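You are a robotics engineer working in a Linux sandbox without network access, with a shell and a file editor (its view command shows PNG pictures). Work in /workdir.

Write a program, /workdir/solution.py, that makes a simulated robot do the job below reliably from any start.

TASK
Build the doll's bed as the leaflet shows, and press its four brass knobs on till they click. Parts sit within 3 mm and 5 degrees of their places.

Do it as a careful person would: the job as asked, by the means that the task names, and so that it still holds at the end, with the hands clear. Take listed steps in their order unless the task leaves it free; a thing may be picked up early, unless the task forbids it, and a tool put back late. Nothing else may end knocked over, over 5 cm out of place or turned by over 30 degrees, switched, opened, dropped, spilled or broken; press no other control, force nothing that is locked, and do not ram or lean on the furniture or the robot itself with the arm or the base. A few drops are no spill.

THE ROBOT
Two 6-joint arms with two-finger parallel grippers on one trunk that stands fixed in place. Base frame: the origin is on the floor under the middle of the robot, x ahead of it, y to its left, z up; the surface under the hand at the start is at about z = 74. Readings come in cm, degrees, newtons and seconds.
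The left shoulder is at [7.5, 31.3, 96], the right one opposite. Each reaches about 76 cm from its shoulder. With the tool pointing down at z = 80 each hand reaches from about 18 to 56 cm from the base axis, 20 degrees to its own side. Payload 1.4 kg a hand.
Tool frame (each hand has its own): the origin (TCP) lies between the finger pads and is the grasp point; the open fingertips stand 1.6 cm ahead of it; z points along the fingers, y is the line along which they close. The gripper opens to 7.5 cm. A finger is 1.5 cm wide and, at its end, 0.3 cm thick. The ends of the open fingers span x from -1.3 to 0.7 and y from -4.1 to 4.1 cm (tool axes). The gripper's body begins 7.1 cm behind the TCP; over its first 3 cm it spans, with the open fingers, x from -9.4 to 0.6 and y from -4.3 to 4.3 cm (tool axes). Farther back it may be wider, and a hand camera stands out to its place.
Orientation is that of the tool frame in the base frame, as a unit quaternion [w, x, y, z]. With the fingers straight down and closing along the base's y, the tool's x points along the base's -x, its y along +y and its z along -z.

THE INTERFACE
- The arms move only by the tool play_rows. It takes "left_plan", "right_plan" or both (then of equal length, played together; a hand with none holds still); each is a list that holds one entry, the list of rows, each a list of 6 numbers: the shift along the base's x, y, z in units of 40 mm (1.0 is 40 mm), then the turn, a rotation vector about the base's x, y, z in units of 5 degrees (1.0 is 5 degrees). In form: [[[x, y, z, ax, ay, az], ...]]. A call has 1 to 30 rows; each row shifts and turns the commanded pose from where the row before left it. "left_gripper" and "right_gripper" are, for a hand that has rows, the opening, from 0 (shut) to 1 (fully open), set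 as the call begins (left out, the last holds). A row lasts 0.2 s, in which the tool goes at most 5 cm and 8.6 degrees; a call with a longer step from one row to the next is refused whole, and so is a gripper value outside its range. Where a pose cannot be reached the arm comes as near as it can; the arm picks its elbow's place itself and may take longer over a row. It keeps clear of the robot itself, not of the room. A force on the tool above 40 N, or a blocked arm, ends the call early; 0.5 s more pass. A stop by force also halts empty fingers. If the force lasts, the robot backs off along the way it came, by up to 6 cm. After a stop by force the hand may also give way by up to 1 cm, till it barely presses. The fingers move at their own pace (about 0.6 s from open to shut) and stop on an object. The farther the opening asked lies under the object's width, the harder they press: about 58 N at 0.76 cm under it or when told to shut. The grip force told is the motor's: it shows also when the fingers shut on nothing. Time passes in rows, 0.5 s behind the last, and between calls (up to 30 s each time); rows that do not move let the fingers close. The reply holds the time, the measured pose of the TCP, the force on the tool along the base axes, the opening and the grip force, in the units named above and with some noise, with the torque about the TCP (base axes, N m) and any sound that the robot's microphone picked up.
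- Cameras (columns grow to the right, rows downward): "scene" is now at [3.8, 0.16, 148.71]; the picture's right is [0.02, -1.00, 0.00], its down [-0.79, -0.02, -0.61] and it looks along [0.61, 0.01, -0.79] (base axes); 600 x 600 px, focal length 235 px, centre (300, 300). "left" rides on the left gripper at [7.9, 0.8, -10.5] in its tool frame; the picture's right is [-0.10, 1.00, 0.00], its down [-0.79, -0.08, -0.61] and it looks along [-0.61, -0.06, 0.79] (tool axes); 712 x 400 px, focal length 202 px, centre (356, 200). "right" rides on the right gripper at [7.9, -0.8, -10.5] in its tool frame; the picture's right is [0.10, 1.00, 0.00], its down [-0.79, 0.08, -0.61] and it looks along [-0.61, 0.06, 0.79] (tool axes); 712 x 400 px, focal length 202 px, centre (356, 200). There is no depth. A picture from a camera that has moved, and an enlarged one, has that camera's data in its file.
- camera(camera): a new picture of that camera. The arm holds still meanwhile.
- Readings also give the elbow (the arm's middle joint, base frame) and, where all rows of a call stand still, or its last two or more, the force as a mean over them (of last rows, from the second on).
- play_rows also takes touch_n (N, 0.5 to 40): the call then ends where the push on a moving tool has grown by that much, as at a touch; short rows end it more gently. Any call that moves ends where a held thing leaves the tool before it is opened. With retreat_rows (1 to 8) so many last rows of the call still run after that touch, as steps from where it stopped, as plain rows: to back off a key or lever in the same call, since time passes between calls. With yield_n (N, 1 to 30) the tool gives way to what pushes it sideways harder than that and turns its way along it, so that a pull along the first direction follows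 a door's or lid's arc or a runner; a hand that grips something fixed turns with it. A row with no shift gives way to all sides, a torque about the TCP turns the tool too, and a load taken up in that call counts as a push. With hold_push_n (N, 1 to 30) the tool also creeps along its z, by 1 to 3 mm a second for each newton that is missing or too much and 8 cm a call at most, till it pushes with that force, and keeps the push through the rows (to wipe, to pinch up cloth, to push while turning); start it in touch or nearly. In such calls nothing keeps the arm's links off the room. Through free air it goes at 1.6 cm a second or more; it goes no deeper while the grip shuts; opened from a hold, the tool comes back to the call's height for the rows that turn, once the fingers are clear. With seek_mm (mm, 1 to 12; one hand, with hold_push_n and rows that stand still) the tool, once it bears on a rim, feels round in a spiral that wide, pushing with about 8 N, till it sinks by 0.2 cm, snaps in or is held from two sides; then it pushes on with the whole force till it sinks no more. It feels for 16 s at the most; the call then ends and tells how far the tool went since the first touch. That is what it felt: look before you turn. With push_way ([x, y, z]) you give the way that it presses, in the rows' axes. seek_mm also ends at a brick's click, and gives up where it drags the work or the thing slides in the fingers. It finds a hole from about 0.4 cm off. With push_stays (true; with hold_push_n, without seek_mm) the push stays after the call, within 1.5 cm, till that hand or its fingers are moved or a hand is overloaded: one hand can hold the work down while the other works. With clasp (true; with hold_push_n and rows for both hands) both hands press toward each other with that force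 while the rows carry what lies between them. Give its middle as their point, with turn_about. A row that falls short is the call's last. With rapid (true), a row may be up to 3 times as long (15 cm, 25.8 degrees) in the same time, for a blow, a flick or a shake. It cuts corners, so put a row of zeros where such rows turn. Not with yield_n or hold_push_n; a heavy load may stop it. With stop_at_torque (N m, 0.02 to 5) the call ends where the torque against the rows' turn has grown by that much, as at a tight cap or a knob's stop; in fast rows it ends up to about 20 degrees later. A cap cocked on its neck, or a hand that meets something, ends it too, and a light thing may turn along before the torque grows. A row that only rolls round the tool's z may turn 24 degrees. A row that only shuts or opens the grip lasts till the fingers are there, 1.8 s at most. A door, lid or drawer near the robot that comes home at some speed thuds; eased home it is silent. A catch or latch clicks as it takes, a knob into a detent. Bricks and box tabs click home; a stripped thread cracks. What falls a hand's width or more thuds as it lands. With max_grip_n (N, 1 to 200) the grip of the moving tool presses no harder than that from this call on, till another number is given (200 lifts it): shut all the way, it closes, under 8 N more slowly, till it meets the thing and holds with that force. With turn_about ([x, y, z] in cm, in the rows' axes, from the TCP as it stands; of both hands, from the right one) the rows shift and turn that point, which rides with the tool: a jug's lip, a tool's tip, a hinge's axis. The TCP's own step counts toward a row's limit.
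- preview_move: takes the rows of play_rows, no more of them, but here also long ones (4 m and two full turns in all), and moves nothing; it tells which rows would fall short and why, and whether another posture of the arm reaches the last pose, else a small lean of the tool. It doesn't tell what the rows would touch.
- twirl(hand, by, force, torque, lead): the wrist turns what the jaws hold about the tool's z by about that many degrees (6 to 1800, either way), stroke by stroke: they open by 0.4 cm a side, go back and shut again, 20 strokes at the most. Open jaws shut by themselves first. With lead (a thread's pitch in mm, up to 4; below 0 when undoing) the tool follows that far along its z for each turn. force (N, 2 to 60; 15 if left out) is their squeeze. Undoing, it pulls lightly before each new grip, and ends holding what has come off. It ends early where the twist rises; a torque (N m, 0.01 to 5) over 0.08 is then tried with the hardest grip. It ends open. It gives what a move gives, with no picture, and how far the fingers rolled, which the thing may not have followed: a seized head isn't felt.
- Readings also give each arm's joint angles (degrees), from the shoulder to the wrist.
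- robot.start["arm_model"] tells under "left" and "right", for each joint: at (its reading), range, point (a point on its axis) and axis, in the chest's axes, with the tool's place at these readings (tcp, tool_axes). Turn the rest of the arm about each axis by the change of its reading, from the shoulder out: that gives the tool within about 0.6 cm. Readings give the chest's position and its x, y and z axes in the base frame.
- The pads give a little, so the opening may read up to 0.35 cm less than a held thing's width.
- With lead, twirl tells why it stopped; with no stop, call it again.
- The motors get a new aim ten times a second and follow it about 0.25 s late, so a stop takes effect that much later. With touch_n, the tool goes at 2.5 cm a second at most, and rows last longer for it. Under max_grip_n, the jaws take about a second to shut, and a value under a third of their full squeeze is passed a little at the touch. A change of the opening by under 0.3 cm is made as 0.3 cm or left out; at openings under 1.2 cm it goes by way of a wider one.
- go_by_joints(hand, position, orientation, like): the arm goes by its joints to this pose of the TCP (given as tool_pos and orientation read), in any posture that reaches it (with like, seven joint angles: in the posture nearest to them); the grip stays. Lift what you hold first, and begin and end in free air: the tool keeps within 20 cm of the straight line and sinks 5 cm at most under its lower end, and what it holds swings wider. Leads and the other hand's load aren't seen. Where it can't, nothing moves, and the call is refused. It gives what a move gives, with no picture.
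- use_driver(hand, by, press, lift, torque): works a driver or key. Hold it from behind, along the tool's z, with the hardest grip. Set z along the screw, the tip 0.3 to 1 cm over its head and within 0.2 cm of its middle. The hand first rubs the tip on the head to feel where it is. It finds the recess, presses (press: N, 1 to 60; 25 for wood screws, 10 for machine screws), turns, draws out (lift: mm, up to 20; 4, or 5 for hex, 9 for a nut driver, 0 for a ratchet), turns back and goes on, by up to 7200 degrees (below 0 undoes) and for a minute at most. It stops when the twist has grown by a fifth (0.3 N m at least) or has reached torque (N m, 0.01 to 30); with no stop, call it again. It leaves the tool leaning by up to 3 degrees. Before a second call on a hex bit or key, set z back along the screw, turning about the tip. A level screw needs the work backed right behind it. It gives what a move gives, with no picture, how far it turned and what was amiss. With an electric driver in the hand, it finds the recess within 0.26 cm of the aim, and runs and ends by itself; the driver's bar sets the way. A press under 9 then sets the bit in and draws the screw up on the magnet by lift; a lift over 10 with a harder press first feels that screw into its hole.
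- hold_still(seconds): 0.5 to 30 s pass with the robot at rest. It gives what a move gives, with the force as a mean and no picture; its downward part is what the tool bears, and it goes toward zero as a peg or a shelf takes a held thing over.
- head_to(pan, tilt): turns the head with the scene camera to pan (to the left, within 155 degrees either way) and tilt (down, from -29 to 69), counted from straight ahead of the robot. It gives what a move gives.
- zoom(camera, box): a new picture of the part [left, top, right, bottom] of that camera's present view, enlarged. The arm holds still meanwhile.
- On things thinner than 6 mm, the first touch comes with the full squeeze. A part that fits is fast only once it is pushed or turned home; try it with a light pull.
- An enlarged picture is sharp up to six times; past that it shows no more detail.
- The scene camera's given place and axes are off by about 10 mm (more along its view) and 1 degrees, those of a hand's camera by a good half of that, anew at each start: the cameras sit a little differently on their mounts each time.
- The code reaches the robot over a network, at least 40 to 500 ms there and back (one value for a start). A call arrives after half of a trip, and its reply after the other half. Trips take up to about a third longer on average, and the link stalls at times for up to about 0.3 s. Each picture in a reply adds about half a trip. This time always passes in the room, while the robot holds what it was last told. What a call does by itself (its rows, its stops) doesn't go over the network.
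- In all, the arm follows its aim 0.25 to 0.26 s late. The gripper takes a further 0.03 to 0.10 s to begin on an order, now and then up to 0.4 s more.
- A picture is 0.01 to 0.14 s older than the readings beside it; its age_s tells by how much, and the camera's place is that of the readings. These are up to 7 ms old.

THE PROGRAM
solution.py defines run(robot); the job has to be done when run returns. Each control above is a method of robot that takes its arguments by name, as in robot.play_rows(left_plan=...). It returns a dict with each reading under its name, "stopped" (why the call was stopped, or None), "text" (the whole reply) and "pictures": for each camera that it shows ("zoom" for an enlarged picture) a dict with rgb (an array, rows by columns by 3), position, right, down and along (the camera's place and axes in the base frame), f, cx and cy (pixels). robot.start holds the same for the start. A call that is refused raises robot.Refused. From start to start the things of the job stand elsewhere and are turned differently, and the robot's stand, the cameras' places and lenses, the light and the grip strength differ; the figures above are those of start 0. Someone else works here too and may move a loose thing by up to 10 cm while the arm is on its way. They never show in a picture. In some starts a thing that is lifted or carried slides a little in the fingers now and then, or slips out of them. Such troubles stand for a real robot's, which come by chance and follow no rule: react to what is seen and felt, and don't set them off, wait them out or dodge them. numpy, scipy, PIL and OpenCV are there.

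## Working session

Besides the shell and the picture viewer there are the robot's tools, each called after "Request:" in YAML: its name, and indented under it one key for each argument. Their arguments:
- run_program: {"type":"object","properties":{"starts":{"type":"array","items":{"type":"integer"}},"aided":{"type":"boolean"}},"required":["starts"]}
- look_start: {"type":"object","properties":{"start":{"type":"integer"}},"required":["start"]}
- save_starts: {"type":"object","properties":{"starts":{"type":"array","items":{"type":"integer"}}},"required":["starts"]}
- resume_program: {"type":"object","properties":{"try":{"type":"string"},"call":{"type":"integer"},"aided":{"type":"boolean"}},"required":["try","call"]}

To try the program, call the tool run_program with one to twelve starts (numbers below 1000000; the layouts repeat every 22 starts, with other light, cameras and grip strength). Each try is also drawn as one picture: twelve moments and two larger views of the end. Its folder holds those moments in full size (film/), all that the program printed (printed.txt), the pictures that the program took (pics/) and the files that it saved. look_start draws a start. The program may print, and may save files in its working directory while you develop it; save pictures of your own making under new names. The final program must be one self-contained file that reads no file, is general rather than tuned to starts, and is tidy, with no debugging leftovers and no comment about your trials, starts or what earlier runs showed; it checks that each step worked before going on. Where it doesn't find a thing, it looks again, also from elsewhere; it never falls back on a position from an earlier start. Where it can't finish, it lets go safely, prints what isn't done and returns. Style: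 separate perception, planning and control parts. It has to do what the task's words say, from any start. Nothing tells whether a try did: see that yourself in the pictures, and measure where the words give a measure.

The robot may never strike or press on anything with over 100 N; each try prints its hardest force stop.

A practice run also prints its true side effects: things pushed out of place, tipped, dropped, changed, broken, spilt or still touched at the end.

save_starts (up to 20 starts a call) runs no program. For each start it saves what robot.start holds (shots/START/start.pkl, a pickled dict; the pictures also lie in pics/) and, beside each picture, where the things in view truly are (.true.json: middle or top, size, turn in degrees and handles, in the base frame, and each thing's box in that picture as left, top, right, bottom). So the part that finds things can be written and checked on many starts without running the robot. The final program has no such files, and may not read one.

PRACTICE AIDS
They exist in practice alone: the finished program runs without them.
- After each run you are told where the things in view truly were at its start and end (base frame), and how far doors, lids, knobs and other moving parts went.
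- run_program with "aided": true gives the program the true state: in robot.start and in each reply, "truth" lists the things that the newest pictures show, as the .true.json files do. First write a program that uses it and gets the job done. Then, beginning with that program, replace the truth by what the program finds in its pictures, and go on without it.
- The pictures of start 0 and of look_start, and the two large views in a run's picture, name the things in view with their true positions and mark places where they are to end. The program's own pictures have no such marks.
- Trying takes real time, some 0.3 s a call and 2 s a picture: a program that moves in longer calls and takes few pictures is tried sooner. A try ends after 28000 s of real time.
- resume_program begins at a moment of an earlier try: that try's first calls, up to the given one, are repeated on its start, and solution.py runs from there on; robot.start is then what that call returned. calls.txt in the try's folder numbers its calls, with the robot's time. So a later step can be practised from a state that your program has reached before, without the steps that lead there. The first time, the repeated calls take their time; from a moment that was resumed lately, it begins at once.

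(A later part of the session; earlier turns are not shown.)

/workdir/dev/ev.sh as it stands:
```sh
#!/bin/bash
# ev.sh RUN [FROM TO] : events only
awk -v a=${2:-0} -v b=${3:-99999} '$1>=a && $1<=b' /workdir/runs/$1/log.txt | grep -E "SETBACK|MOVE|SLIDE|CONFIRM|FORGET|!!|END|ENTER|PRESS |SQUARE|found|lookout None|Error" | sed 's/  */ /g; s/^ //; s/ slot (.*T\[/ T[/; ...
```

Request:
run_program:
  starts: [182,167,174,154,155,156,157,158,159,162,163,165]

```text
start 182: the program ran to its end; ended at 1840 s after 1034 calls; force stops 0; side effects: none; picture: runs/049_start182/film.png
truly, at the start (base frame, cm): short bed end middle [52.6, 1.7, 81.5], turned 136.0 degrees; side rail middle [60.3, 49.5, 76.4], turned 89.0 degrees; side rail middle [47.5, 30.2, 76.4], turned 0.0 degrees; bed slat middle [48.6, 47.9, 75.6], turned 119.0 degrees; bed slat middle [39.7, 41.0, 75.6], turned -90.0 degrees; bed slat middle [46.0, 25.0, 75.6], turned -172.0 degrees; bed slat middle [29.7, 14.7, 74.7], turned 92.0 degrees; bed slat middle [55.3, 41.0, 75.6], turned -90.0 degrees; tall heart panel middle [48.5, -31.0, 81.0], turned -90.0 degrees; short heart panel middle [48.5, -26.0, 78.5], turned -90.0 degrees; bed knob middle [31.3, -20.8, 76.0], turned -22.0 degrees; bed knob middle [48.2, -10.2, 76.0], turned -86.0 degrees; bed knob middle [34.5, -13.7, 76.0], turned 74.0 degrees; bed knob middle [29.5, -32.4, 75.1], turned 127.0 degrees; panel holder middle [48.5, -28.5, 76.3], turned -90.0 degrees; green felt board middle [49.0, 5.0, 74.4], turned -90.0 degrees
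truly, at the end (base frame, cm): short bed end middle [42.0, -12.0, 81.5], turned 91.0 degrees; side rail middle [35.9, 1.4, 80.9], turned 91.0 degrees; side rail middle [47.5, 1.6, 80.9], turned -89.0 degrees; bed slat middle [41.8, -3.3, 82.0], turned -179.0 degrees; bed slat middle [41.4, 11.1, 82.0], turned -179.0 degrees; bed slat middle [41.5, 6.3, 82.0], turned -179.0 degrees; bed slat middle [41.9, -8.1, 82.0], turned -179.0 degrees; bed slat middle [41.7, 1.5, 82.0], turned -179.0 degrees; tall heart panel middle [41.4, 15.0, 87.9], turned -89.0 degrees; short heart panel middle [42.0, -12.0, 85.4], turned -89.0 degrees; bed knob middle [49.9, 15.2, 92.8], turned -157.0 degrees; bed knob middle [32.9, 14.8, 92.8], turned -130.0 degrees; bed knob middle [50.5, -11.9, 88.8], turned -171.0 degrees; bed knob middle [33.5, -12.2, 88.8], turned -102.0 degrees; tall bed end middle [41.4, 15.0, 83.5], turned -89.0 degrees
undone [] calls 1034 pics 526 real 3061 cpu 304

start 167: the program ran to its end; ended at 1688 s after 987 calls; force stops 0; side effects: none; picture: runs/049_start167/film.png
truly, at the start (base frame, cm): short bed end middle [51.2, -20.1, 81.5], turned 78.0 degrees; side rail middle [47.5, 10.5, 76.4], turned 0.0 degrees; side rail middle [47.5, 15.2, 76.4], turned 0.0 degrees; bed slat middle [39.1, 23.6, 75.6], turned -132.0 degrees; bed slat middle [49.5, 31.7, 75.6], turned -78.0 degrees; bed slat middle [31.7, 1.7, 75.6], turned 72.0 degrees; bed slat middle [56.9, 19.9, 75.6], turned 172.0 degrees; bed slat middle [60.1, 32.5, 75.6], turned -94.0 degrees; tall heart panel middle [48.5, -46.0, 81.0], turned -90.0 degrees; short heart panel middle [48.5, -41.0, 78.5], turned -90.0 degrees; bed knob middle [31.2, -11.1,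 76.0], turned 21.0 degrees; bed knob middle [38.4, -22.5, 76.0], turned -120.0 degrees; bed knob middle [42.8, -12.2, 76.0], turned -151.0 degrees; green felt board middle [49.0, -10.0, 74.4], turned -90.0 degrees; tall bed end middle [56.0, 3.5, 83.5], turned -90.0 degrees; panel holder middle [48.5, -43.5, 76.3], turned -90.0 degrees
truly, at the end (base frame, cm): short bed end middle [41.1, -28.4, 81.5], turned 90.0 degrees; side rail middle [47.0, -14.9, 80.9], turned 90.0 degrees; side rail middle [35.4, -15.0, 80.9], turned 90.0 degrees; bed slat middle [41.1, -5.4, 82.0], turned -180.0 degrees; bed slat middle [41.3, -10.1, 82.0], turned -180.0 degrees; bed slat middle [41.1, -24.5, 82.0], turned 0.0 degrees; bed slat middle [41.1, -14.9, 82.0], turned 0.0 degrees; bed slat middle [41.1, -19.8, 82.0], turned -180.0 degrees; tall heart panel middle [41.1, -1.5, 87.9], turned -90.0 degrees; short heart panel middle [41.2, -28.4, 85.4], turned -90.0 degrees; bed knob middle [49.7, -1.4, 92.8], turned -85.0 degrees; bed knob middle [32.6, -28.5, 88.8], turned 105.0 degrees; bed knob middle [32.7, -1.5, 92.8], turned -172.0 degrees; bed knob middle [49.6, -28.4, 88.8], turned -116.0 degrees
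undone [] calls 987 pics 476 real 2575 cpu 282

start 174: the program ran to its end; ended at 1651 s after 968 calls; force stops 0; side effects: none; picture: runs/049_start174/film.png
truly, at the start (base frame, cm): short bed end middle [50.0, -21.5, 81.5], turned -90.0 degrees; side rail middle [47.5, 20.5, 76.4], turned 0.0 degrees; side rail middle [47.5, 25.2, 76.4], turned 0.0 degrees; bed slat middle [60.3, 29.6, 75.6], turned 171.0 degrees; bed slat middle [39.7, 36.0, 75.6], turned -90.0 degrees; bed slat middle [44.9, 36.0, 75.6], turned -90.0 degrees; bed slat middle [50.8, 41.1, 75.6], turned 98.0 degrees; bed slat middle [60.2, 39.8, 75.6], turned -134.0 degrees; tall heart panel middle [48.5, -36.0, 81.0], turned -90.0 degrees; short heart panel middle [48.5, -31.0, 78.5], turned -90.0 degrees; bed knob middle [37.5, -26.6, 76.0], turned 161.0 degrees; bed knob middle [49.3, -11.4, 76.0], turned -104.0 degrees; bed knob middle [39.3, -41.0, 76.0], turned 129.0 degrees; bed knob middle [45.3, -8.5, 76.0], turned 118.0 degrees; tall bed end middle [56.0, 13.5, 83.5], turned -90.0 degrees; panel holder middle [48.5, -33.5, 76.3], turned -90.0 degrees
truly, at the end (base frame, cm): short bed end middle [41.9, -16.8, 81.5], turned -89.0 degrees; side rail middle [35.9, -3.4, 80.9], turned -89.0 degrees; side rail middle [47.5, -3.2, 80.9], turned 91.0 degrees; bed slat middle [41.8, -8.1, 82.0], turned -179.0 degrees; bed slat middle [41.5, 6.3, 82.0], turned -179.0 degrees; bed slat middle [41.9, -12.9, 82.0], turned -179.0 degrees; bed slat middle [41.6, 1.5, 82.0], turned 1.0 degrees; bed slat middle [41.7, -3.3, 82.0], turned -179.0 degrees; tall heart panel middle [41.4, 10.1, 87.9], turned -89.0 degrees; short heart panel middle [42.0, -16.7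, 85.4], turned -89.0 degrees; bed knob middle [32.9, 10.0, 92.8], turned -119.0 degrees; bed knob middle [49.9, 10.3, 92.8], turned -94.0 degrees; bed knob middle [50.4, -16.6, 88.8], turned -157.0 degrees; bed knob middle [33.4, -17.0, 88.8], turned -121.0 degrees
undone [] calls 968 pics 507 real 2853 cpu 287

start 154: the program ran to its end; ended at 1467 s after 982 calls; force stops 0; side effects: none; picture: runs/049_start154/film.png
truly, at the start (base frame, cm): short bed end middle [53.3, -15.5, 81.5], turned 13.0 degrees; side rail middle [47.5, 20.5, 76.4], turned 0.0 degrees; side rail middle [47.5, 25.2, 76.4], turned 0.0 degrees; bed slat middle [36.5, 39.1, 75.6], turned -90.0 degrees; bed slat middle [39.7, 36.0, 75.6], turned -90.0 degrees; bed slat middle [45.3, 42.6, 75.6], turned -89.0 degrees; bed slat middle [57.4, 34.8, 75.6], turned -9.0 degrees; bed slat middle [59.9, 45.9, 75.0], turned -176.0 degrees; tall heart panel middle [48.5, -36.0, 81.0], turned -90.0 degrees; short heart panel middle [48.5, -31.0, 78.5], turned -90.0 degrees; bed knob middle [45.7, -14.6, 76.0], turned -1.0 degrees; bed knob middle [34.6, -20.9, 76.0], turned 122.0 degrees; bed knob middle [37.4, -5.6, 76.0], turned -112.0 degrees; bed knob middle [44.5, -46.8, 75.4], turned -81.0 degrees; panel holder middle [48.5, -33.5, 76.3], turned -90.0 degrees
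truly, at the end (base frame, cm): short bed end middle [41.5, -16.9, 81.5], turned 91.0 degrees; side rail middle [47.2, -3.4, 80.9], turned 90.0 degrees; side rail middle [35.6, -3.5, 80.9], turned -90.0 degrees; bed slat middle [41.4, -8.2, 82.0], turned 1.0 degrees; bed slat middle [41.4, -3.4, 82.0], turned 1.0 degrees; bed slat middle [41.3, 6.1, 82.0], turned -179.0 degrees; bed slat middle [41.4, -13.0, 82.0], turned 1.0 degrees; bed slat middle [41.3, 1.3, 82.0], turned -179.0 degrees; tall heart panel middle [41.4, 10.0, 87.9], turned -90.0 degrees; short heart panel middle [41.5, -17.0, 85.4], turned -89.0 degrees; bed knob middle [32.9, 10.0, 92.8], turned 156.0 degrees; bed knob middle [50.0, -16.8, 88.8], turned -159.0 degrees; bed knob middle [49.9, 10.1, 92.8], turned -133.0 degrees; bed knob middle [33.0, -17.0, 88.8], turned 98.0 degrees
undone [] calls 982 pics 479 real 2987 cpu 266

start 155: the program ran to its end; ended at 1478 s after 1111 calls; force stops 0; side effects: none; picture: runs/049_start155/film.png
truly, at the start (base frame, cm): short bed end middle [60.4, -25.1, 81.5], turned -85.0 degrees; side rail middle [52.5, 15.5, 76.4], turned 0.0 degrees; side rail middle [52.5, 20.2, 76.4], turned 0.0 degrees; bed slat middle [37.3, 31.8, 75.6], turned -112.0 degrees; bed slat middle [44.7, 31.0, 75.6], turned -90.0 degrees; bed slat middle [49.9, 31.0, 75.6], turned -90.0 degrees; bed slat middle [55.1, 31.0, 75.6], turned -90.0 degrees; bed slat middle [67.7, 29.1, 75.6], turned 85.0 degrees; tall heart panel middle [53.5, -41.0, 81.0], turned -90.0 degrees; short heart panel middle [53.5, -36.0, 78.5], turned -90.0 degrees; bed knob middle [41.4, -14.7, 76.0], turned 25.0 degrees; bed knob middle [34.4, -41.1, 75.1], turned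 84.0 degrees; bed knob middle [56.9, -16.8, 76.0], turned 53.0 degrees; bed knob middle [44.5, -28.5, 76.0], turned 48.0 degrees; panel holder middle [53.5, -38.5, 76.3], turned -90.0 degrees
truly, at the end (base frame, cm): short bed end middle [46.4, -18.8, 81.5], turned -90.0 degrees; side rail middle [40.7, -5.3, 80.9], turned -90.0 degrees; side rail middle [52.3, -5.4, 80.9], turned 90.0 degrees; bed slat middle [46.5, 4.3, 82.0], turned 180.0 degrees; bed slat middle [46.5, -0.5, 82.0], turned 180.0 degrees; bed slat middle [46.4, -14.9, 82.0], turned 180.0 degrees; bed slat middle [46.4, -10.1, 82.0], turned 180.0 degrees; bed slat middle [46.5, -5.3, 82.0], turned 0.0 degrees; tall heart panel middle [46.5, 8.1, 87.9], turned -90.0 degrees; short heart panel middle [46.4, -18.8, 85.4], turned -90.0 degrees; bed knob middle [38.1, 8.2, 92.8], turned 176.0 degrees; bed knob middle [54.9, -18.8, 88.8], turned -151.0 degrees; bed knob middle [55.1, 8.1, 92.8], turned -169.0 degrees; bed knob middle [37.9, -18.7, 88.8], turned 140.0 degrees
undone [] calls 1111 pics 523 real 2610 cpu 296

start 156: the program ran to its end; ended at 1684 s after 881 calls; force stops 0; side effects: none; picture: runs/049_start156/film.png
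truly, at the start (base frame, cm): short bed end middle [60.2, -22.0, 81.5], turned 5.0 degrees; side rail middle [52.5, 15.5, 76.4], turned 0.0 degrees; side rail middle [52.5, 20.2, 76.4], turned 0.0 degrees; bed slat middle [39.5, 31.0, 75.6], turned -90.0 degrees; bed slat middle [48.2, 40.8, 74.7], turned 176.0 degrees; bed slat middle [49.9, 31.0, 75.6], turned -90.0 degrees; bed slat middle [55.1, 31.0, 75.6], turned -90.0 degrees; bed slat middle [68.2, 34.7, 75.6], turned -23.0 degrees; tall heart panel middle [53.5, -41.0, 81.0], turned -90.0 degrees; short heart panel middle [53.5, -36.0, 78.5], turned -90.0 degrees; bed knob middle [41.0, 9.0, 76.0], turned 104.0 degrees; bed knob middle [39.9, -16.2, 76.0], turned 84.0 degrees; bed knob middle [50.9, -3.3, 76.0], turned -44.0 degrees; bed knob middle [37.9, -12.0, 76.0], turned -18.0 degrees; green felt board middle [54.0, -5.0, 74.4], turned -90.0 degrees
truly, at the end (base frame, cm): short bed end middle [46.2, -22.0, 81.5], turned 90.0 degrees; side rail middle [40.4, -8.5, 80.9], turned -90.0 degrees; side rail middle [52.1, -8.5, 80.9], turned 90.0 degrees; bed slat middle [46.2, 1.1, 82.0], turned -179.0 degrees; bed slat middle [46.2, -8.5, 82.0], turned -180.0 degrees; bed slat middle [46.2, -18.1, 82.0], turned -180.0 degrees; bed slat middle [46.2, -3.7, 82.0], turned -180.0 degrees; bed slat middle [46.3, -13.3, 82.0], turned 0.0 degrees; tall heart panel middle [46.3, 5.0, 87.9], turned -90.0 degrees; short heart panel middle [46.2, -22.0, 85.4], turned -90.0 degrees; bed knob middle [37.7, 5.0, 92.8], turned -152.0 degrees; bed knob middle [37.7, -22.1, 88.8], turned 76.0 degrees; bed knob middle [54.7, 5.1, 92.8], turned 150.0 degrees; bed knob middle [54.7, -22.0, 88.8], turned -144.0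 degrees
undone [] calls 881 pics 449 real 2451 cpu 238

start 157: the program ran to its end; ended at 1989 s after 1151 calls; force stops 0; side effects: none; picture: runs/049_start157/film.png
truly, at the start (base frame, cm): short bed end middle [56.2, -9.0, 81.5], turned 179.0 degrees; side rail middle [52.5, 25.5, 76.4], turned 0.0 degrees; side rail middle [52.5, 30.2, 76.4], turned 0.0 degrees; bed slat middle [36.9, 46.6, 75.6], turned -91.0 degrees; bed slat middle [44.8, 8.6, 75.6], turned -78.0 degrees; bed slat middle [56.2, 10.3, 75.6], turned 153.0 degrees; bed slat middle [58.0, 40.7, 75.6], turned 76.0 degrees; bed slat middle [68.1, 40.3, 75.6], turned -50.0 degrees; tall heart panel middle [53.5, -31.0, 81.0], turned -90.0 degrees; short heart panel middle [53.5, -26.0, 78.5], turned -90.0 degrees; bed knob middle [45.0, -11.4, 76.0], turned 76.0 degrees; bed knob middle [38.3, -8.5, 76.0], turned -92.0 degrees; bed knob middle [40.8, -33.7, 76.0], turned -62.0 degrees; bed knob middle [49.8, -36.2, 76.0], turned -149.0 degrees; panel holder middle [53.5, -28.5, 76.3], turned -90.0 degrees; tall bed end middle [61.0, 18.5, 83.5], turned -90.0 degrees
truly, at the end (base frame, cm): short bed end middle [46.9, -14.7, 81.5], turned -88.0 degrees; side rail middle [40.7, -1.4, 80.9], turned -88.0 degrees; side rail middle [52.3, -1.0, 80.9], turned 92.0 degrees; bed slat middle [46.1, 8.4, 82.0], turned -178.0 degrees; bed slat middle [46.3, 3.6, 82.0], turned 2.0 degrees; bed slat middle [46.7, -10.7, 82.0], turned -178.0 degrees; bed slat middle [46.7, -6.0, 82.0], turned 2.0 degrees; bed slat middle [46.5, -1.2, 82.0], turned 2.0 degrees; tall heart panel middle [46.1, 12.3, 87.9], turned -88.0 degrees; short heart panel middle [46.9, -14.6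, 85.4], turned -88.0 degrees; bed knob middle [38.4, -15.0, 88.8], turned 121.0 degrees; bed knob middle [54.5, 12.6, 92.8], turned -131.0 degrees; bed knob middle [55.4, -14.3, 88.8], turned -142.0 degrees; bed knob middle [37.5, 12.0, 92.8], turned -129.0 degrees
undone [] calls 1151 pics 559 real 3191 cpu 322

start 158: the program ran to its end; ended at 1269 s after 873 calls; force stops 0; side effects: none; picture: runs/049_start158/film.png
truly, at the start (base frame, cm): short bed end middle [39.7, -21.5, 81.5], turned 15.0 degrees; side rail middle [47.5, 10.5, 76.4], turned 0.0 degrees; side rail middle [47.5, 15.2, 76.4], turned 0.0 degrees; bed slat middle [36.4, 32.2, 75.6], turned 82.0 degrees; bed slat middle [36.6, 2.2, 75.6], turned -140.0 degrees; bed slat middle [42.0, 30.9, 75.6], turned -96.0 degrees; bed slat middle [63.1, 25.9, 75.6], turned -128.0 degrees; bed slat middle [55.3, 26.0, 75.6], turned -90.0 degrees; tall heart panel middle [48.5, -46.0, 81.0], turned -90.0 degrees; short heart panel middle [48.5, -41.0, 78.5], turned -90.0 degrees; bed knob middle [33.6, -50.8, 76.0], turned -90.0 degrees; bed knob middle [37.7, -55.9, 75.1], turned 76.0 degrees; bed knob middle [28.8, -17.1, 75.1], turned 173.0 degrees; bed knob middle [31.6, -27.8, 76.0], turned -25.0 degrees; green felt board middle [49.0, -10.0, 74.4], turned -90.0 degrees; tall bed end middle [56.0, 3.5, 83.5], turned -90.0 degrees
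truly, at the end (base frame, cm): short bed end middle [41.1, -25.5, 81.5], turned 90.0 degrees; side rail middle [46.9, -12.0, 80.9], turned 90.0 degrees; side rail middle [35.3, -12.0, 80.9], turned -90.0 degrees; bed slat middle [41.1, -21.6, 82.0], turned 180.0 degrees; bed slat middle [41.1, -2.4, 82.0], turned 180.0 degrees; bed slat middle [41.1, -7.2, 82.0], turned -180.0 degrees; bed slat middle [41.1, -12.0, 82.0], turned -180.0 degrees; bed slat middle [41.1, -16.7, 82.0], turned 0.0 degrees; tall heart panel middle [41.1, 1.6, 87.9], turned -90.0 degrees; short heart panel middle [41.2, -25.5, 85.4], turned -90.0 degrees; bed knob middle [32.6, 1.5, 92.8], turned -137.0 degrees; bed knob middle [49.6, -25.5, 88.8], turned -150.0 degrees; bed knob middle [49.6, 1.5, 92.8], turned 132.0 degrees
undone ["the near knob of the short end isn't in"] calls 873 pics 460 real 1985 cpu 269

start 159: the program ran to its end; ended at 1531 s after 849 calls; force stops 0; side effects: none; picture: runs/049_start159/film.png
truly, at the start (base frame, cm): short bed end middle [48.9, 0.0, 81.5], turned 10.0 degrees; side rail middle [49.6, 34.5, 76.4], turned -177.0 degrees; side rail middle [47.5, 40.2, 76.4], turned 0.0 degrees; bed slat middle [34.3, 56.3, 75.6], turned 89.0 degrees; bed slat middle [39.7, 51.0, 75.6], turned -90.0 degrees; bed slat middle [34.5, 24.4, 75.6], turned 100.0 degrees; bed slat middle [50.1, 51.0, 75.6], turned -90.0 degrees; bed slat middle [61.9, 57.9, 75.6], turned 60.0 degrees; tall heart panel middle [48.5, -21.0, 81.0], turned -90.0 degrees; short heart panel middle [48.5, -16.0, 78.5], turned -90.0 degrees; bed knob middle [41.2, 1.1, 76.0], turned 51.0 degrees; bed knob middle [58.7, -0.7, 76.0], turned -164.0 degrees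; bed knob middle [34.8, 9.1, 76.0], turned -169.0 degrees; bed knob middle [43.3, -31.1, 75.1], turned -12.0 degrees; panel holder middle [48.5, -18.5, 76.3], turned -90.0 degrees
truly, at the end (base frame, cm): short bed end middle [41.2, -8.0, 81.5], turned 90.0 degrees; side rail middle [47.1, 5.5, 80.9], turned 90.0 degrees; side rail middle [35.5, 5.5, 80.9], turned -90.0 degrees; bed slat middle [41.3, 15.1, 82.0], turned 0.0 degrees; bed slat middle [41.3, -4.1, 82.0], turned 180.0 degrees; bed slat middle [41.3, 10.3, 82.0], turned 180.0 degrees; bed slat middle [41.3, 0.7, 82.0], turned 180.0 degrees; bed slat middle [41.3, 5.5, 82.0], turned 0.0 degrees; tall heart panel middle [41.3, 18.9, 87.9], turned -90.0 degrees; short heart panel middle [41.3, -8.0, 85.4], turned -90.0 degrees; bed knob middle [49.9, 18.9, 92.8], turned 103.0 degrees; bed knob middle [32.9, 19.0, 92.8], turned 167.0 degrees; bed knob middle [49.7, -8.0, 88.8], turned -162.0 degrees; bed knob middle [32.7, -7.9, 88.8], turned -121.0 degrees; tall bed end middle [41.4, 19.0, 83.5], turned -90.0 degrees
undone [] calls 849 pics 419 real 2286 cpu 229

start 162: the program ran to its end; ended at 1585 s after 1006 calls; force stops 0; side effects: none; picture: runs/049_start162/film.png
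truly, at the start (base frame, cm): short bed end middle [49.0, -35.7, 81.5], turned -164.0 degrees; side rail middle [47.5, -16.9, 76.4], turned -15.0 degrees; side rail middle [47.5, 5.2, 76.4], turned 0.0 degrees; bed slat middle [32.2, 25.8, 75.4], turned -118.0 degrees; bed slat middle [37.2, -3.5, 75.6], turned -161.0 degrees; bed slat middle [44.6, 17.5, 75.6], turned 95.0 degrees; bed slat middle [53.6, 17.6, 75.6], turned 75.0 degrees; bed slat middle [61.0, 16.6, 75.6], turned 98.0 degrees; tall heart panel middle [48.5, -56.0, 81.0], turned -90.0 degrees; short heart panel middle [48.5, -51.0, 78.5], turned -90.0 degrees; bed knob middle [29.3, -21.5, 75.1], turned 100.0 degrees; bed knob middle [38.9, -34.2, 76.0], turned 47.0 degrees; bed knob middle [35.7, -27.4, 76.0], turned 23.0 degrees; panel holder middle [48.5, -53.5, 76.3], turned -90.0 degrees
truly, at the end (base frame, cm): short bed end middle [41.8, -11.3, 81.5], turned -89.0 degrees; side rail middle [35.8, 2.1, 80.9], turned 91.0 degrees; side rail middle [47.4, 2.3, 80.9], turned 91.0 degrees; bed slat middle [41.4, 11.8, 82.0], turned -179.0 degrees; bed slat middle [41.8, -7.4, 82.0], turned -179.0 degrees; bed slat middle [41.6, 2.2, 82.0], turned -179.0 degrees; bed slat middle [41.6, -2.6, 82.0], turned -179.0 degrees; bed slat middle [41.5, 6.9, 82.0], turned -179.0 degrees; tall heart panel middle [41.4, 15.6, 87.9], turned -89.0 degrees; short heart panel middle [41.8, -11.3, 85.4], turned -89.0 degrees; bed knob middle [32.9, 15.5, 92.8], turned -41.0 degrees; bed knob middle [49.8, 15.8, 92.8], turned -163.0 degrees; bed knob middle [50.3, -11.2, 88.8], turned -100.0 degrees; bed knob middle [33.3, -11.5, 88.8], turned -128.0 degrees; tall bed end middle [41.3, 15.6, 83.5], turned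 -89.0 degrees
undone [] calls 1006 pics 475 real 2465 cpu 260

start 163: the program ran to its end; ended at 1333 s after 960 calls; force stops 0; side effects: none; picture: runs/049_start163/film.png
truly, at the start (base frame, cm): short bed end middle [50.6, -16.2, 81.5], turned -105.0 degrees; side rail middle [52.5, 25.5, 76.4], turned 0.0 degrees; side rail middle [52.5, 30.2, 76.4], turned 0.0 degrees; bed slat middle [39.5, 41.0, 75.6], turned -90.0 degrees; bed slat middle [44.7, 41.0, 75.6], turned -90.0 degrees; bed slat middle [42.8, 16.0, 75.6], turned 174.0 degrees; bed slat middle [55.1, 41.0, 75.6], turned -90.0 degrees; bed slat middle [65.5, 48.4, 75.6], turned 44.0 degrees; tall heart panel middle [53.5, -31.0, 81.0], turned -90.0 degrees; short heart panel middle [53.5, -26.0, 78.5], turned -90.0 degrees; bed knob middle [53.8, -1.1, 76.0], turned 159.0 degrees; bed knob middle [40.0, 8.3, 76.0], turned -7.0 degrees; bed knob middle [42.1, -29.1, 76.0], turned -62.0 degrees; bed knob middle [48.6, -40.8, 75.1], turned -115.0 degrees; panel holder middle [53.5, -28.5, 76.3], turned -90.0 degrees; tall bed end middle [61.0, 18.5, 83.5], turned -90.0 degrees
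truly, at the end (base frame, cm): short bed end middle [46.5, -11.8, 81.5], turned -90.0 degrees; side rail middle [40.7, 1.6, 80.9], turned -90.0 degrees; side rail middle [52.3, 1.7, 80.9], turned 90.0 degrees; bed slat middle [46.4, 11.2, 82.0], turned -180.0 degrees; bed slat middle [46.5, -7.9, 82.0], turned -180.0 degrees; bed slat middle [46.5, 6.5, 82.0], turned -180.0 degrees; bed slat middle [46.5, -3.2, 82.0], turned -179.0 degrees; bed slat middle [46.4, 1.7, 82.0], turned 0.0 degrees; tall heart panel middle [46.4, 15.1, 87.9], turned -90.0 degrees; short heart panel middle [46.6, -11.8, 85.4], turned -90.0 degrees; bed knob middle [55.0, -11.8, 88.8], turned -127.0 degrees; bed knob middle [55.0, 15.1, 92.8], turned -167.0 degrees; bed knob middle [38.0, 15.1, 92.8], turned -139.0 degrees; bed knob middle [38.0, -11.9, 88.8], turned 159.0 degrees
undone [] calls 960 pics 464 real 2241 cpu 246

start 165: the program ran to its end; ended at 1625 s after 1163 calls; force stops 0; side effects: none; picture: runs/049_start165/film.png
truly, at the start (base frame, cm): short bed end middle [59.9, -5.2, 81.5], turned -80.0 degrees; side rail middle [47.5, 30.5, 76.4], turned 0.0 degrees; side rail middle [47.5, 35.2, 76.4], turned 0.0 degrees; bed slat middle [43.5, 52.3, 75.6], turned -88.0 degrees; bed slat middle [39.0, 47.3, 75.6], turned -86.0 degrees; bed slat middle [61.3, 47.5, 75.6], turned 102.0 degrees; bed slat middle [50.1, 46.0, 75.6], turned -90.0 degrees; bed slat middle [55.3, 46.0, 75.6], turned -90.0 degrees; tall heart panel middle [48.5, -26.0, 81.0], turned -90.0 degrees; short heart panel middle [48.5, -21.0, 78.5], turned -90.0 degrees; bed knob middle [29.2, 17.8, 75.1], turned -14.0 degrees; bed knob middle [34.5, 17.7, 76.0],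 turned -130.0 degrees; bed knob middle [41.5, -6.0, 76.0], turned 134.0 degrees; bed knob middle [31.8, 0.7, 76.0], turned -51.0 degrees; panel holder middle [48.5, -23.5, 76.3], turned -90.0 degrees; green felt board middle [49.0, 10.0, 74.4], turned -90.0 degrees
truly, at the end (base frame, cm): short bed end middle [41.2, -13.0, 81.5], turned -90.0 degrees; side rail middle [47.0, 0.5, 80.9], turned -90.0 degrees; side rail middle [35.4, 0.5, 80.9], turned -90.0 degrees; bed slat middle [41.2, -9.1, 82.0], turned 180.0 degrees; bed slat middle [41.2, 10.1, 82.0], turned 180.0 degrees; bed slat middle [41.2, 0.5, 82.0], turned 0.0 degrees; bed slat middle [41.3, 5.3, 82.0], turned 180.0 degrees; bed slat middle [41.1, -4.3, 82.0], turned 180.0 degrees; tall heart panel middle [41.2, 14.0, 87.9], turned -90.0 degrees; short heart panel middle [41.2, -12.9, 85.4], turned -90.0 degrees; bed knob middle [32.7, 14.0, 92.8], turned -142.0 degrees; bed knob middle [49.7, 13.9, 92.8], turned -136.0 degrees; bed knob middle [49.7, -13.0, 88.8], turned 174.0 degrees; bed knob middle [32.7, -12.9, 88.8], turned 134.0 degrees
undone [] calls 1163 pics 610 real 2759 cpu 337
```

```bash
cd /workdir && bash dev/ev.sh 049_start158 | tail -60; tail -30 runs/049_start158/printed.txt
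```

```text
8 found ['tall end(55.9,2.9 y-1.3)', 'short end(39.0,-21.7 y103.9)', 'tall panel(47.2,-46.3,75.5 y178.8)', 'short panel(47.3,
17 MOVE slat (36.4,2.1 y39.0) -> park (36.3,-39.1,75.1 y39.1) right cost 4.4 lean 30
29 MOVE knob (30.4,-27.6,75.9 y-110.3 t92.9) -> park (32.3,-36.9,76.2 y176.9 t90.0) right cost 7.1 rough True lean 31
33 found ['knob(37.3,-25.9,76.0 y-83.2 t87.8)']
33 SETBACK the knob isn't where it was
38 MOVE knob (28.1,-16.7,75.1 y171.7 t92.0) -> park (36.6,-50.1,76.2 y-171.7 t90.0) right cost 5.5 lean 2
54 MOVE tall end (56.1,3.0 y-1.3) -> tall end (41.2,1.2 y-1.3) left cost 2.1 lean 30
90 CONFIRM True tall end (41.0,1.1 y-1.1) slot (41.2,1.2 y-1.3) 
90 MOVE short end (39.1,-21.9 y103.8) -> short end (40.4,-25.8 y-1.1) right cost 1.1 lean 0
124 CONFIRM True short end (40.4,-25.7 y-1.6) slot (40.4,-25.7 y-1.2) 
124 MOVE rail (47.5,10.0 y178.5) -> far rail (46.5,-12.3,79.3 y88.8) right cost 1.9 lean 30
T 162 CONFIRM True far rail (46.4,-12.3,79.3 y88.6 t0.3) slot (46.5,-12.2,79.3 y88.7) [-0.0 0.0 0.0 -0.1 0.0 -0.0] 
162 MOVE rail (47.6,14.6 y178.8) -> near rail (34.9,-11.9,79.3 y-91.3) left cost 2.6 lean 30
170 !! play_rows stopped in row 6 (left hand): the held thing left the tool; the commanded pose is now the measured one stopp
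170 FORGET rail (47.7,14.8,94.2 y-1.9 t1.1)
170 SETBACK the rail left the fingers
176 found ['rail(50.9,14.1 y178.2)']
176 MOVE rail (50.9,14.1 y178.2) -> near rail (34.9,-12.1,79.3 y-91.3) left cost 2.7 lean 30
T 215 CONFIRM False near rail (34.8,-11.9,80.1 y-91.4 t3.1) slot (34.8,-12.0,79.3 y88.7) [0.1 0.0 0.0 0.1 0. 1.5] 
221 SLIDE (1, 0, 1) [-0.0 -0.4 -0. ] [0.0 0.0 0.0 0.1 0.0 1.5]
233 CONFIRM True near rail (34.8,-12.0,79.3 y88.6 t0.1) slot (34.9,-12.0,79.3 y88.7) [ 0.0 0.0 0.0 -0.1 0.0 0.0] 
233 MOVE slat (36.2,-39.0 y39.3) -> slat 5 (40.8,-2.5,81.2 y-1.0) right cost 0.6 lean 30
T 276 CONFIRM True slat 5 (40.9,-2.5,81.1 y-1.4 t0.4) slot (40.9,-2.5,81.1 y-1.3) 
276 MOVE slat (36.9,32.0 y80.6) -> park (38.3,12.7,75.1 y-7.2) left cost 3.3 lean 15
290 MOVE slat (38.3,12.7 y172.8) -> slat 1 (40.5,-22.0,81.1 y-1.1) right cost 1.0 lean 30
T 327 CONFIRM True slat 1 (40.4,-21.8,81.1 y-1.4 t0.5) slot (40.4,-21.8,81.1 y-1.3) 
327 MOVE slat (42.4,30.7 y82.5) -> slat 4 (40.8,-7.4,81.1 y-1.3) left cost 0.7 lean 15
T 368 CONFIRM True slat 4 (40.7,-7.3,81.1 y-1.1 t0.5) slot (40.7,-7.4,81.1 y-1.2) 
368 MOVE slat (55.6,25.5 y87.9) -> slat 2 (40.5,-17.0,81.1 y-1.2) left cost 2.4 lean 42
T 410 CONFIRM True slat 2 (40.6,-16.9,81.1 y-1.4 t0.2) slot (40.5,-17.0,81.1 y-1.4) 
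410 MOVE slat (63.5,25.1 y50.1) -> slat 3 (40.6,-12.2,81.1 y-1.4) left cost 2.2 lean 42
T 456 CONFIRM True slat 3 (40.6,-12.1,81.1 y-1.0 t0.1) slot (40.7,-12.1,81.1 y-1.3) 
456 MOVE tall panel (47.2,-46.3,75.5 y178.1) -> tall panel (41.0,1.4,82.3 y-1.4) right cost 1.1 lean 42
T 506 CONFIRM True tall panel (40.9,1.2,82.4 y-1.3 t0.2) slot (41.0,1.2,82.3 y-1.0) 
507 SQUARE short end right -0.1
524 CONFIRM True short end (40.3,-25.6 y-1.4) slot (40.3,-25.6 y-1.4) 
524 MOVE short panel (47.3,-41.3,75.5 y-1.6) -> short panel (40.3,-25.6,82.3 y-1.4) right cost 0.3 lean 15
T 573 CONFIRM True short panel (40.4,-25.7,82.3 y-1.6 t0.5) slot (40.3,-25.6,82.3 y-1.4) 
573 MOVE knob (36.7,-50.0,76.0 y-9.2 t90.0) -> far knob of the tall end (49.5,1.2,93.1 y28.6) right cost 1.2 lean 30
T 620 CONFIRM True far knob of the tall end (49.5,1.1,93.3 y-1.2 t1.2) slot (49.5,1.1,93.1 y-1.2) 
622 PRESS (49.5,1.1,93.3 y-1.2 t1.2) left lean 28
634 !! play_rows None heard: snap
640 MOVE knob (36.2,-55.9,75.1 y-18.9 t89.8) -> far knob of the short end (48.9,-25.9,89.1 y28.7) right cost 0.9 lean 15
T 677 CONFIRM True far knob of the short end (48.8,-25.9,89.2 y-1.4 t0.2) slot (48.9,-25.9,89.1 y-1.4) 
678 PRESS (48.8,-25.9,89.2 y-1.4 t0.2) right lean 10
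689 !! play_rows None heard: snap
696 MOVE knob (31.9,-50.5,76.0 y178.8 t91.2) -> near knob of the tall end (32.5,1.6,93.1 y58.8) right cost 1.8 lean 31
T 731 CONFIRM True near knob of the tall end (32.4,1.4,93.2 y-1.2 t0.7) slot (32.4,1.5,93.1 y-1.2) 
732 PRESS (32.4,1.4,93.2 y-1.2 t0.7) left lean 10
740 !! play_rows None heard: snap
746 FORGET knob (37.4,-25.8,76.0 y-77.8 t87.8)
757 SETBACK no knob was within reach
774 SETBACK no knob was within reach
791 SETBACK no knob was within reach
807 SETBACK no knob was within reach
823 SETBACK no knob was within reach
840 SETBACK no knob was within reach
856 SETBACK no knob was within reach
872 SETBACK no knob was within reach
873 END undone ["the near knob of the short end isn't in"]
undone ["the near knob of the short end isn't in"] calls 873 pics 460 real 1985 cpu 269
```

View /workdir/runs/049_start158/film.png

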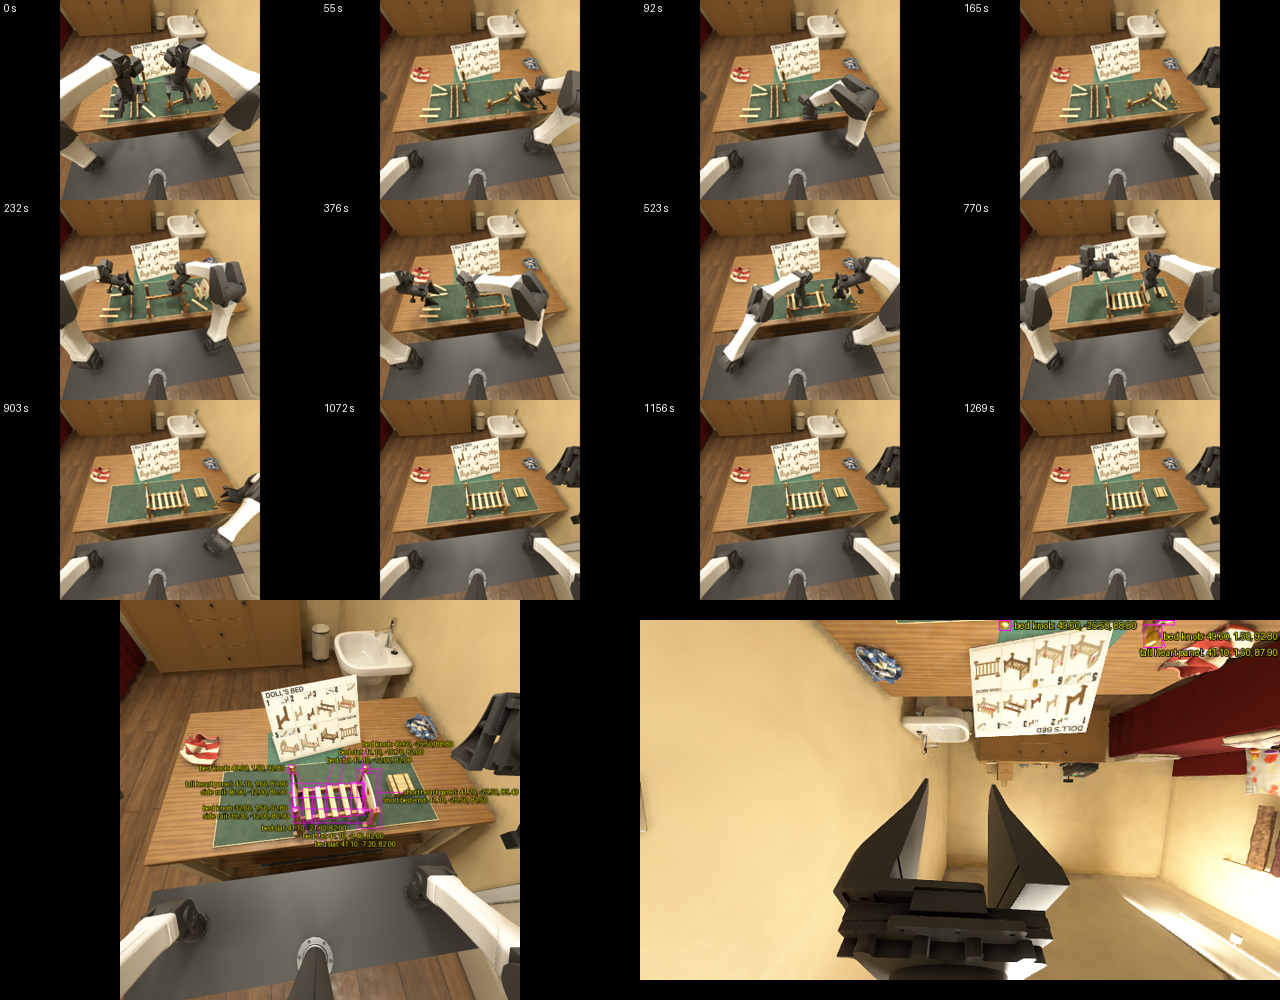

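```bash
cd /workdir && cat src/j_job.py
```

```text
# ======================================================================================
# The job
# ======================================================================================

class Job:
    SETBACKS, TRIES, PRESSES = 7, 24, 7
    SKEW = 0.22
    CLOSER_SKEW = {"short panel": 0.1, None: 0.15}  # while the short end can still be lifted, and at the end

    def __init__(self, robot):
        link = Link(robot)
        self.world = World(link, [Drive(link, side) for side in ("left", "right")])
        self.planner = Planner(self.world)
        self.hands = {arm: Hand(self.world, self.planner, arm) for arm in self.world.arms}
        self.clearings, self.presses, self.squarings = (collections.Counter() for _ in range(3))
        self.clicked, self.resited = set(), False

    @property
    def stage(self):
        return sum(slot.part is not None for slot in self.planner.slots)

    def rest(self, but=None):
        for arm, hand in self.hands.items():
            if arm is not but:
                hand.rest()

    def hand(self, arm):
        """One arm's hand, with the other arm out of its way."""
        self.rest(but=arm)
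        return self.hands[arm]

    def prepare(self):
        """Finds the board and the parts, and how the arms and their cameras truly stand."""
        world = self.world
        for arm in world.arms:
            arm.drive.anchor(arm.q - (0, 8, 0, 0, 0, 0))
            arm.drive.travel([rest_joints(arm)], FULL_OPENING)
        if not world.first_survey():
            raise Setback("the board isn't in sight")
        for arm in world.arms:
            side = np.sign(arm.linkage.base[1])
            for k, (x, y, z, yaw) in enumerate(((40, side * 10, 102, -side * 30),
                                                (42, np.clip(world.board.pose.p[1], -8, 8) + side * 28, 97, 0))):
                self.hand(arm).travel(arm.calibration.solve(np.array([x, y, z]), leaning(10, yaw)))
                picture = world.link.picture(arm.side)
                if k == 0:
                    arm.fit_camera([world.start_pictures[arm.side], picture])
                view = View(picture, arm.camera)
                world.fit([view])
                world.find_missing(view)
        self.planner.choose_site()

    def search(self, kind):
        """Looks for a missing part with each hand from above."""
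        world = self.world
        for arm, y, x in itertools.product(world.arms, (30, 8, 52), (40, 28)):
            q = arm.calibration.solve(np.array([x, y * np.sign(arm.linkage.base[1]), 103]), leaning(5))
            if world.missing(kind) and arm.linkage.room(q) > 3 and self.planner.route(arm, q, arm.opening):
                self.hand(arm).travel(q)
                world.find_missing(world.look(arm), every_way=True)

    def watch(self, slot, hand):
        """Has the other hand's camera watch the joint that one hand works at."""
        for arm, other in self.hands.items():
            if other is not hand and other.face(slot):
                self.world.look(arm)

    def put_down(self, hand):
        """Puts what a hand holds on the felt."""
        if hand.load is not None:
            hand.set_down(self.planner.put_aside(hand.load, hand.arm, hand.origin, hand.taken_at))

    def put_away(self, hand):
        """Empties a hand; a panel, which couldn't be taken off the felt again, goes back in its holder."""
        part = hand.load
        if part is not None and part.family == "panel" and self.world.holder:
            slot = HolderSlot(part.kind, self.world.holder, hand.origin)
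            hand.bring(slot.pose, slot.hover)
            self.watch(slot, hand)
            if not hand.seat(slot):
                raise Setback(f"the {part.kind} doesn't go back in its holder")
        self.put_down(hand)

    def take_stock(self):
        """After a setback: empties the hands, draws them back and checks where everything is."""
        for arm, hand in self.hands.items():
            if hand.load is not None:
                self.put_away(self.hand(arm))
        self.rest()
        self.world.survey()
        ends, rails = self.planner.slots[:2], self.planner.slots[2:4]
        if not any(slot.part or self.riders(slot) for slot in rails):
            for slot, leeway in zip(ends, ((3.0, 6), (1.0, 4))):
                if slot.part and np.any(np.greater(slot.gap_to(slot.part.pose), leeway)):
                    slot.vacate()

    def check(self, part, slot, arm):
        """Looks whether a part that was let go sits in its slot; if it seems not to, again from the side."""
        expected = part.pose
        if not (self.world.confirm(part, slot, arm) or slot.guides(part.pose)):
            seen = part.pose
            self.hands[arm].face(slot)
            part.place(expected)
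            if not (self.world.confirm(part, slot, arm) or slot.guides(part.pose)):
                part.place(seen)
                raise Setback(f"the {slot.name} isn't in its place")

    def move(self, carry, slot):
        """Takes a part to a free place, or to its slot while the other hand's camera watches.

        Returns False if the move has to be planned anew.
        """
        hand = self.hand(carry.arm)
        if not hand.take(carry):
            return False
        if carry.settled is not None:
            hand.set_down(carry)
            return True
        hand.bring(carry.release, slot.hover)
        if slot.kind != "tall end":
            self.watch(slot, hand)
        if any(support.part is None for support in slot.supports):
            raise Setback(f"what bears the {slot.name} has moved")
        if not any(hand.seat(slot) for _ in range(3)):
            raise Setback(f"the {slot.name} doesn't go in")
        self.check(carry.part, slot, carry.arm)
        return True

    def make_room(self, parts):
        """Moves one of these parts out of the bed's way; returns whether it tried to."""
        for part in parts:
            slot = self.planner.last_slot(part.kind)
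            carry = self.clearings[part] < 6 and self.planner.next_carry([part], slot, for_long=True)
            if carry:
                self.clearings[part] += 1
                self.clearings[part] += 2 * self.move(carry, slot)
                return True
        return False

    def fill(self, slot):
        """Makes one move toward filling a slot; until the frame stands, parts in its way go first."""
        planner, loose = self.planner, self.world.loose
        blocking = sorted(filter(planner.in_the_way, loose() if slot in planner.slots[:4] else []),
                          key=self.world.off_felt)
        urgent = [part for part in blocking if part.kind == slot.kind]
        carry = planner.next_carry(urgent, slot) or planner.next_carry(loose(slot.kind), slot)
        blocking = [part for part in blocking if not (carry and part is carry.part)]
        if self.make_room(blocking):
            return
        if blocking and self.stage == 0 and not self.resited:
            self.resited = True
            planner.choose_site()
            return
        if carry is None and self.make_room(planner.hindrances(slot)):
            return
        if carry is None:
            for part in loose(slot.kind):
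                if part.corners()[:, 2].min() < self.world.BOARD_LEVEL + 1:
                    self.world.forget(part)
            self.search(slot.kind)
            raise Setback(f"no {slot.kind} was within reach")
        self.move(carry, slot)

    def riders(self, slot):
        return [part for part in self.world.loose(slot.kind) if slot.guides(part.pose)]

    def shunt(self, slot):
        """Works the rail that lies in the ends' notches toward its seat."""
        carry = self.planner.straddle(self.riders(slot)[0], slot)
        if carry is None:
            raise Setback(f"the {slot.name} can't be reached")
        self.hand(carry.arm).shunt(carry, slot)
        self.check(carry.part, slot, carry.arm)

    def square(self, slot):
        """Brings the short end back in line with the tall one."""
        panel = [other for other in self.planner.slots if other.kind == "short panel" and other.part]
        held = (panel + [slot])[0]
        carry = self.planner.handle(held.part)
        self.squarings[self.stage] += 1
        if carry is None:
            raise Setback(f"the {held.name} can't be reached")
        try:
            self.hand(carry.arm).square(carry, slot)
        finally:
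            if held.part is not None and held.part.parent is None:
                self.check(carry.part, held, carry.arm)

    def press(self, slot):
        knob, clicks = slot.part, self.world.link.clicks
        carry = self.planner.handle(knob)
        if carry is None:
            raise Setback(f"the {slot.name} can't be reached from above")
        try:
            self.hand(carry.arm).press(carry, self.presses[knob])
        finally:
            if self.world.link.clicks > clicks:
                self.clicked.add(knob)
        self.presses[knob] += 1
        self.world.study(carry.arm, knob.corners())

    def unclicked(self):
        """The slots whose knob stands on its peg, but hasn't been heard to snap on."""
        return [slot for slot in self.planner.slots
                if slot.kind == "knob" and slot.part and slot.part not in self.clicked]

    def next_step(self):
        """The first thing that the bed still needs, as a method and a slot; or None."""
        slots = self.planner.slots
        empty = [slot for slot in slots if slot.part is None]
        for slot in self.unclicked():
            if self.presses[slot.part] < self.PRESSES:
                return self.press, slot
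        if empty and self.riders(empty[0]):
            return self.shunt, empty[0]
        closer = self.CLOSER_SKEW.get(empty[0].kind if empty else None, self.SKEW)
        if slots[0].part and slots[1].part and abs(skew(slots[1])) > (
                closer if self.squarings[self.stage] < 2 else self.SKEW):
            return self.square, slots[1]
        return (self.fill, empty[0]) if empty else None

    def build(self):
        """Builds the bed in the leaflet's order, till it is done or a step has failed too often."""
        self.prepare()
        setbacks, tries, unsure = collections.Counter(), collections.Counter(), False
        while unsure or self.next_step():
            stage = self.stage
            tries[stage] += 1
            if setbacks[stage] > self.SETBACKS or tries[stage] > self.TRIES:
                return
            self.planner.caution = 1.0 if setbacks[stage] < 3 else 0.5
            try:
                if unsure:
                    self.take_stock()
                else:
                    step, slot = self.next_step()
                    step(slot)
                unsure = False
            except (Setback, ValueError) as setback:
                print(f"Setback: {setback}.")
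                setbacks[stage] += 1
                unsure = True

    def undone(self):
        """What the bed still lacks, in words."""
        slots = self.planner.slots
        if not slots:
            return ["nothing is built"]
        lacks = [f"the {slot.name} isn't in" for slot in slots if slot.part is None]
        lacks += [f"the {slot.name} hasn't clicked" for slot in self.unclicked()]
        askew = slots[0].part and slots[1].part and abs(skew(slots[1])) > 0.3
        return lacks + ["the bed is askew"] * bool(askew)

    def withdraw(self):
        """Leaves the hands empty and clear of the bed, as far as that can be done."""
        for step, hand in itertools.product((self.put_away, self.put_down, Hand.rest), self.hands.values()):
            try:
                step(hand)
            except Exception as trouble:  # the next step may still work
                print(f"Setback: {trouble}.")


def run(robot):
    job = Job(robot)
    try:
        job.build()
    except Exception as trouble:  # whatever it was, the hands still have to let go
        print(f"Stopped: {trouble}.")
    job.withdraw()
    lacks = job.undone()
    print("Not done: " + "; ".join(lacks) + "." if lacks else "The bed is built and all four knobs have clicked.")
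```

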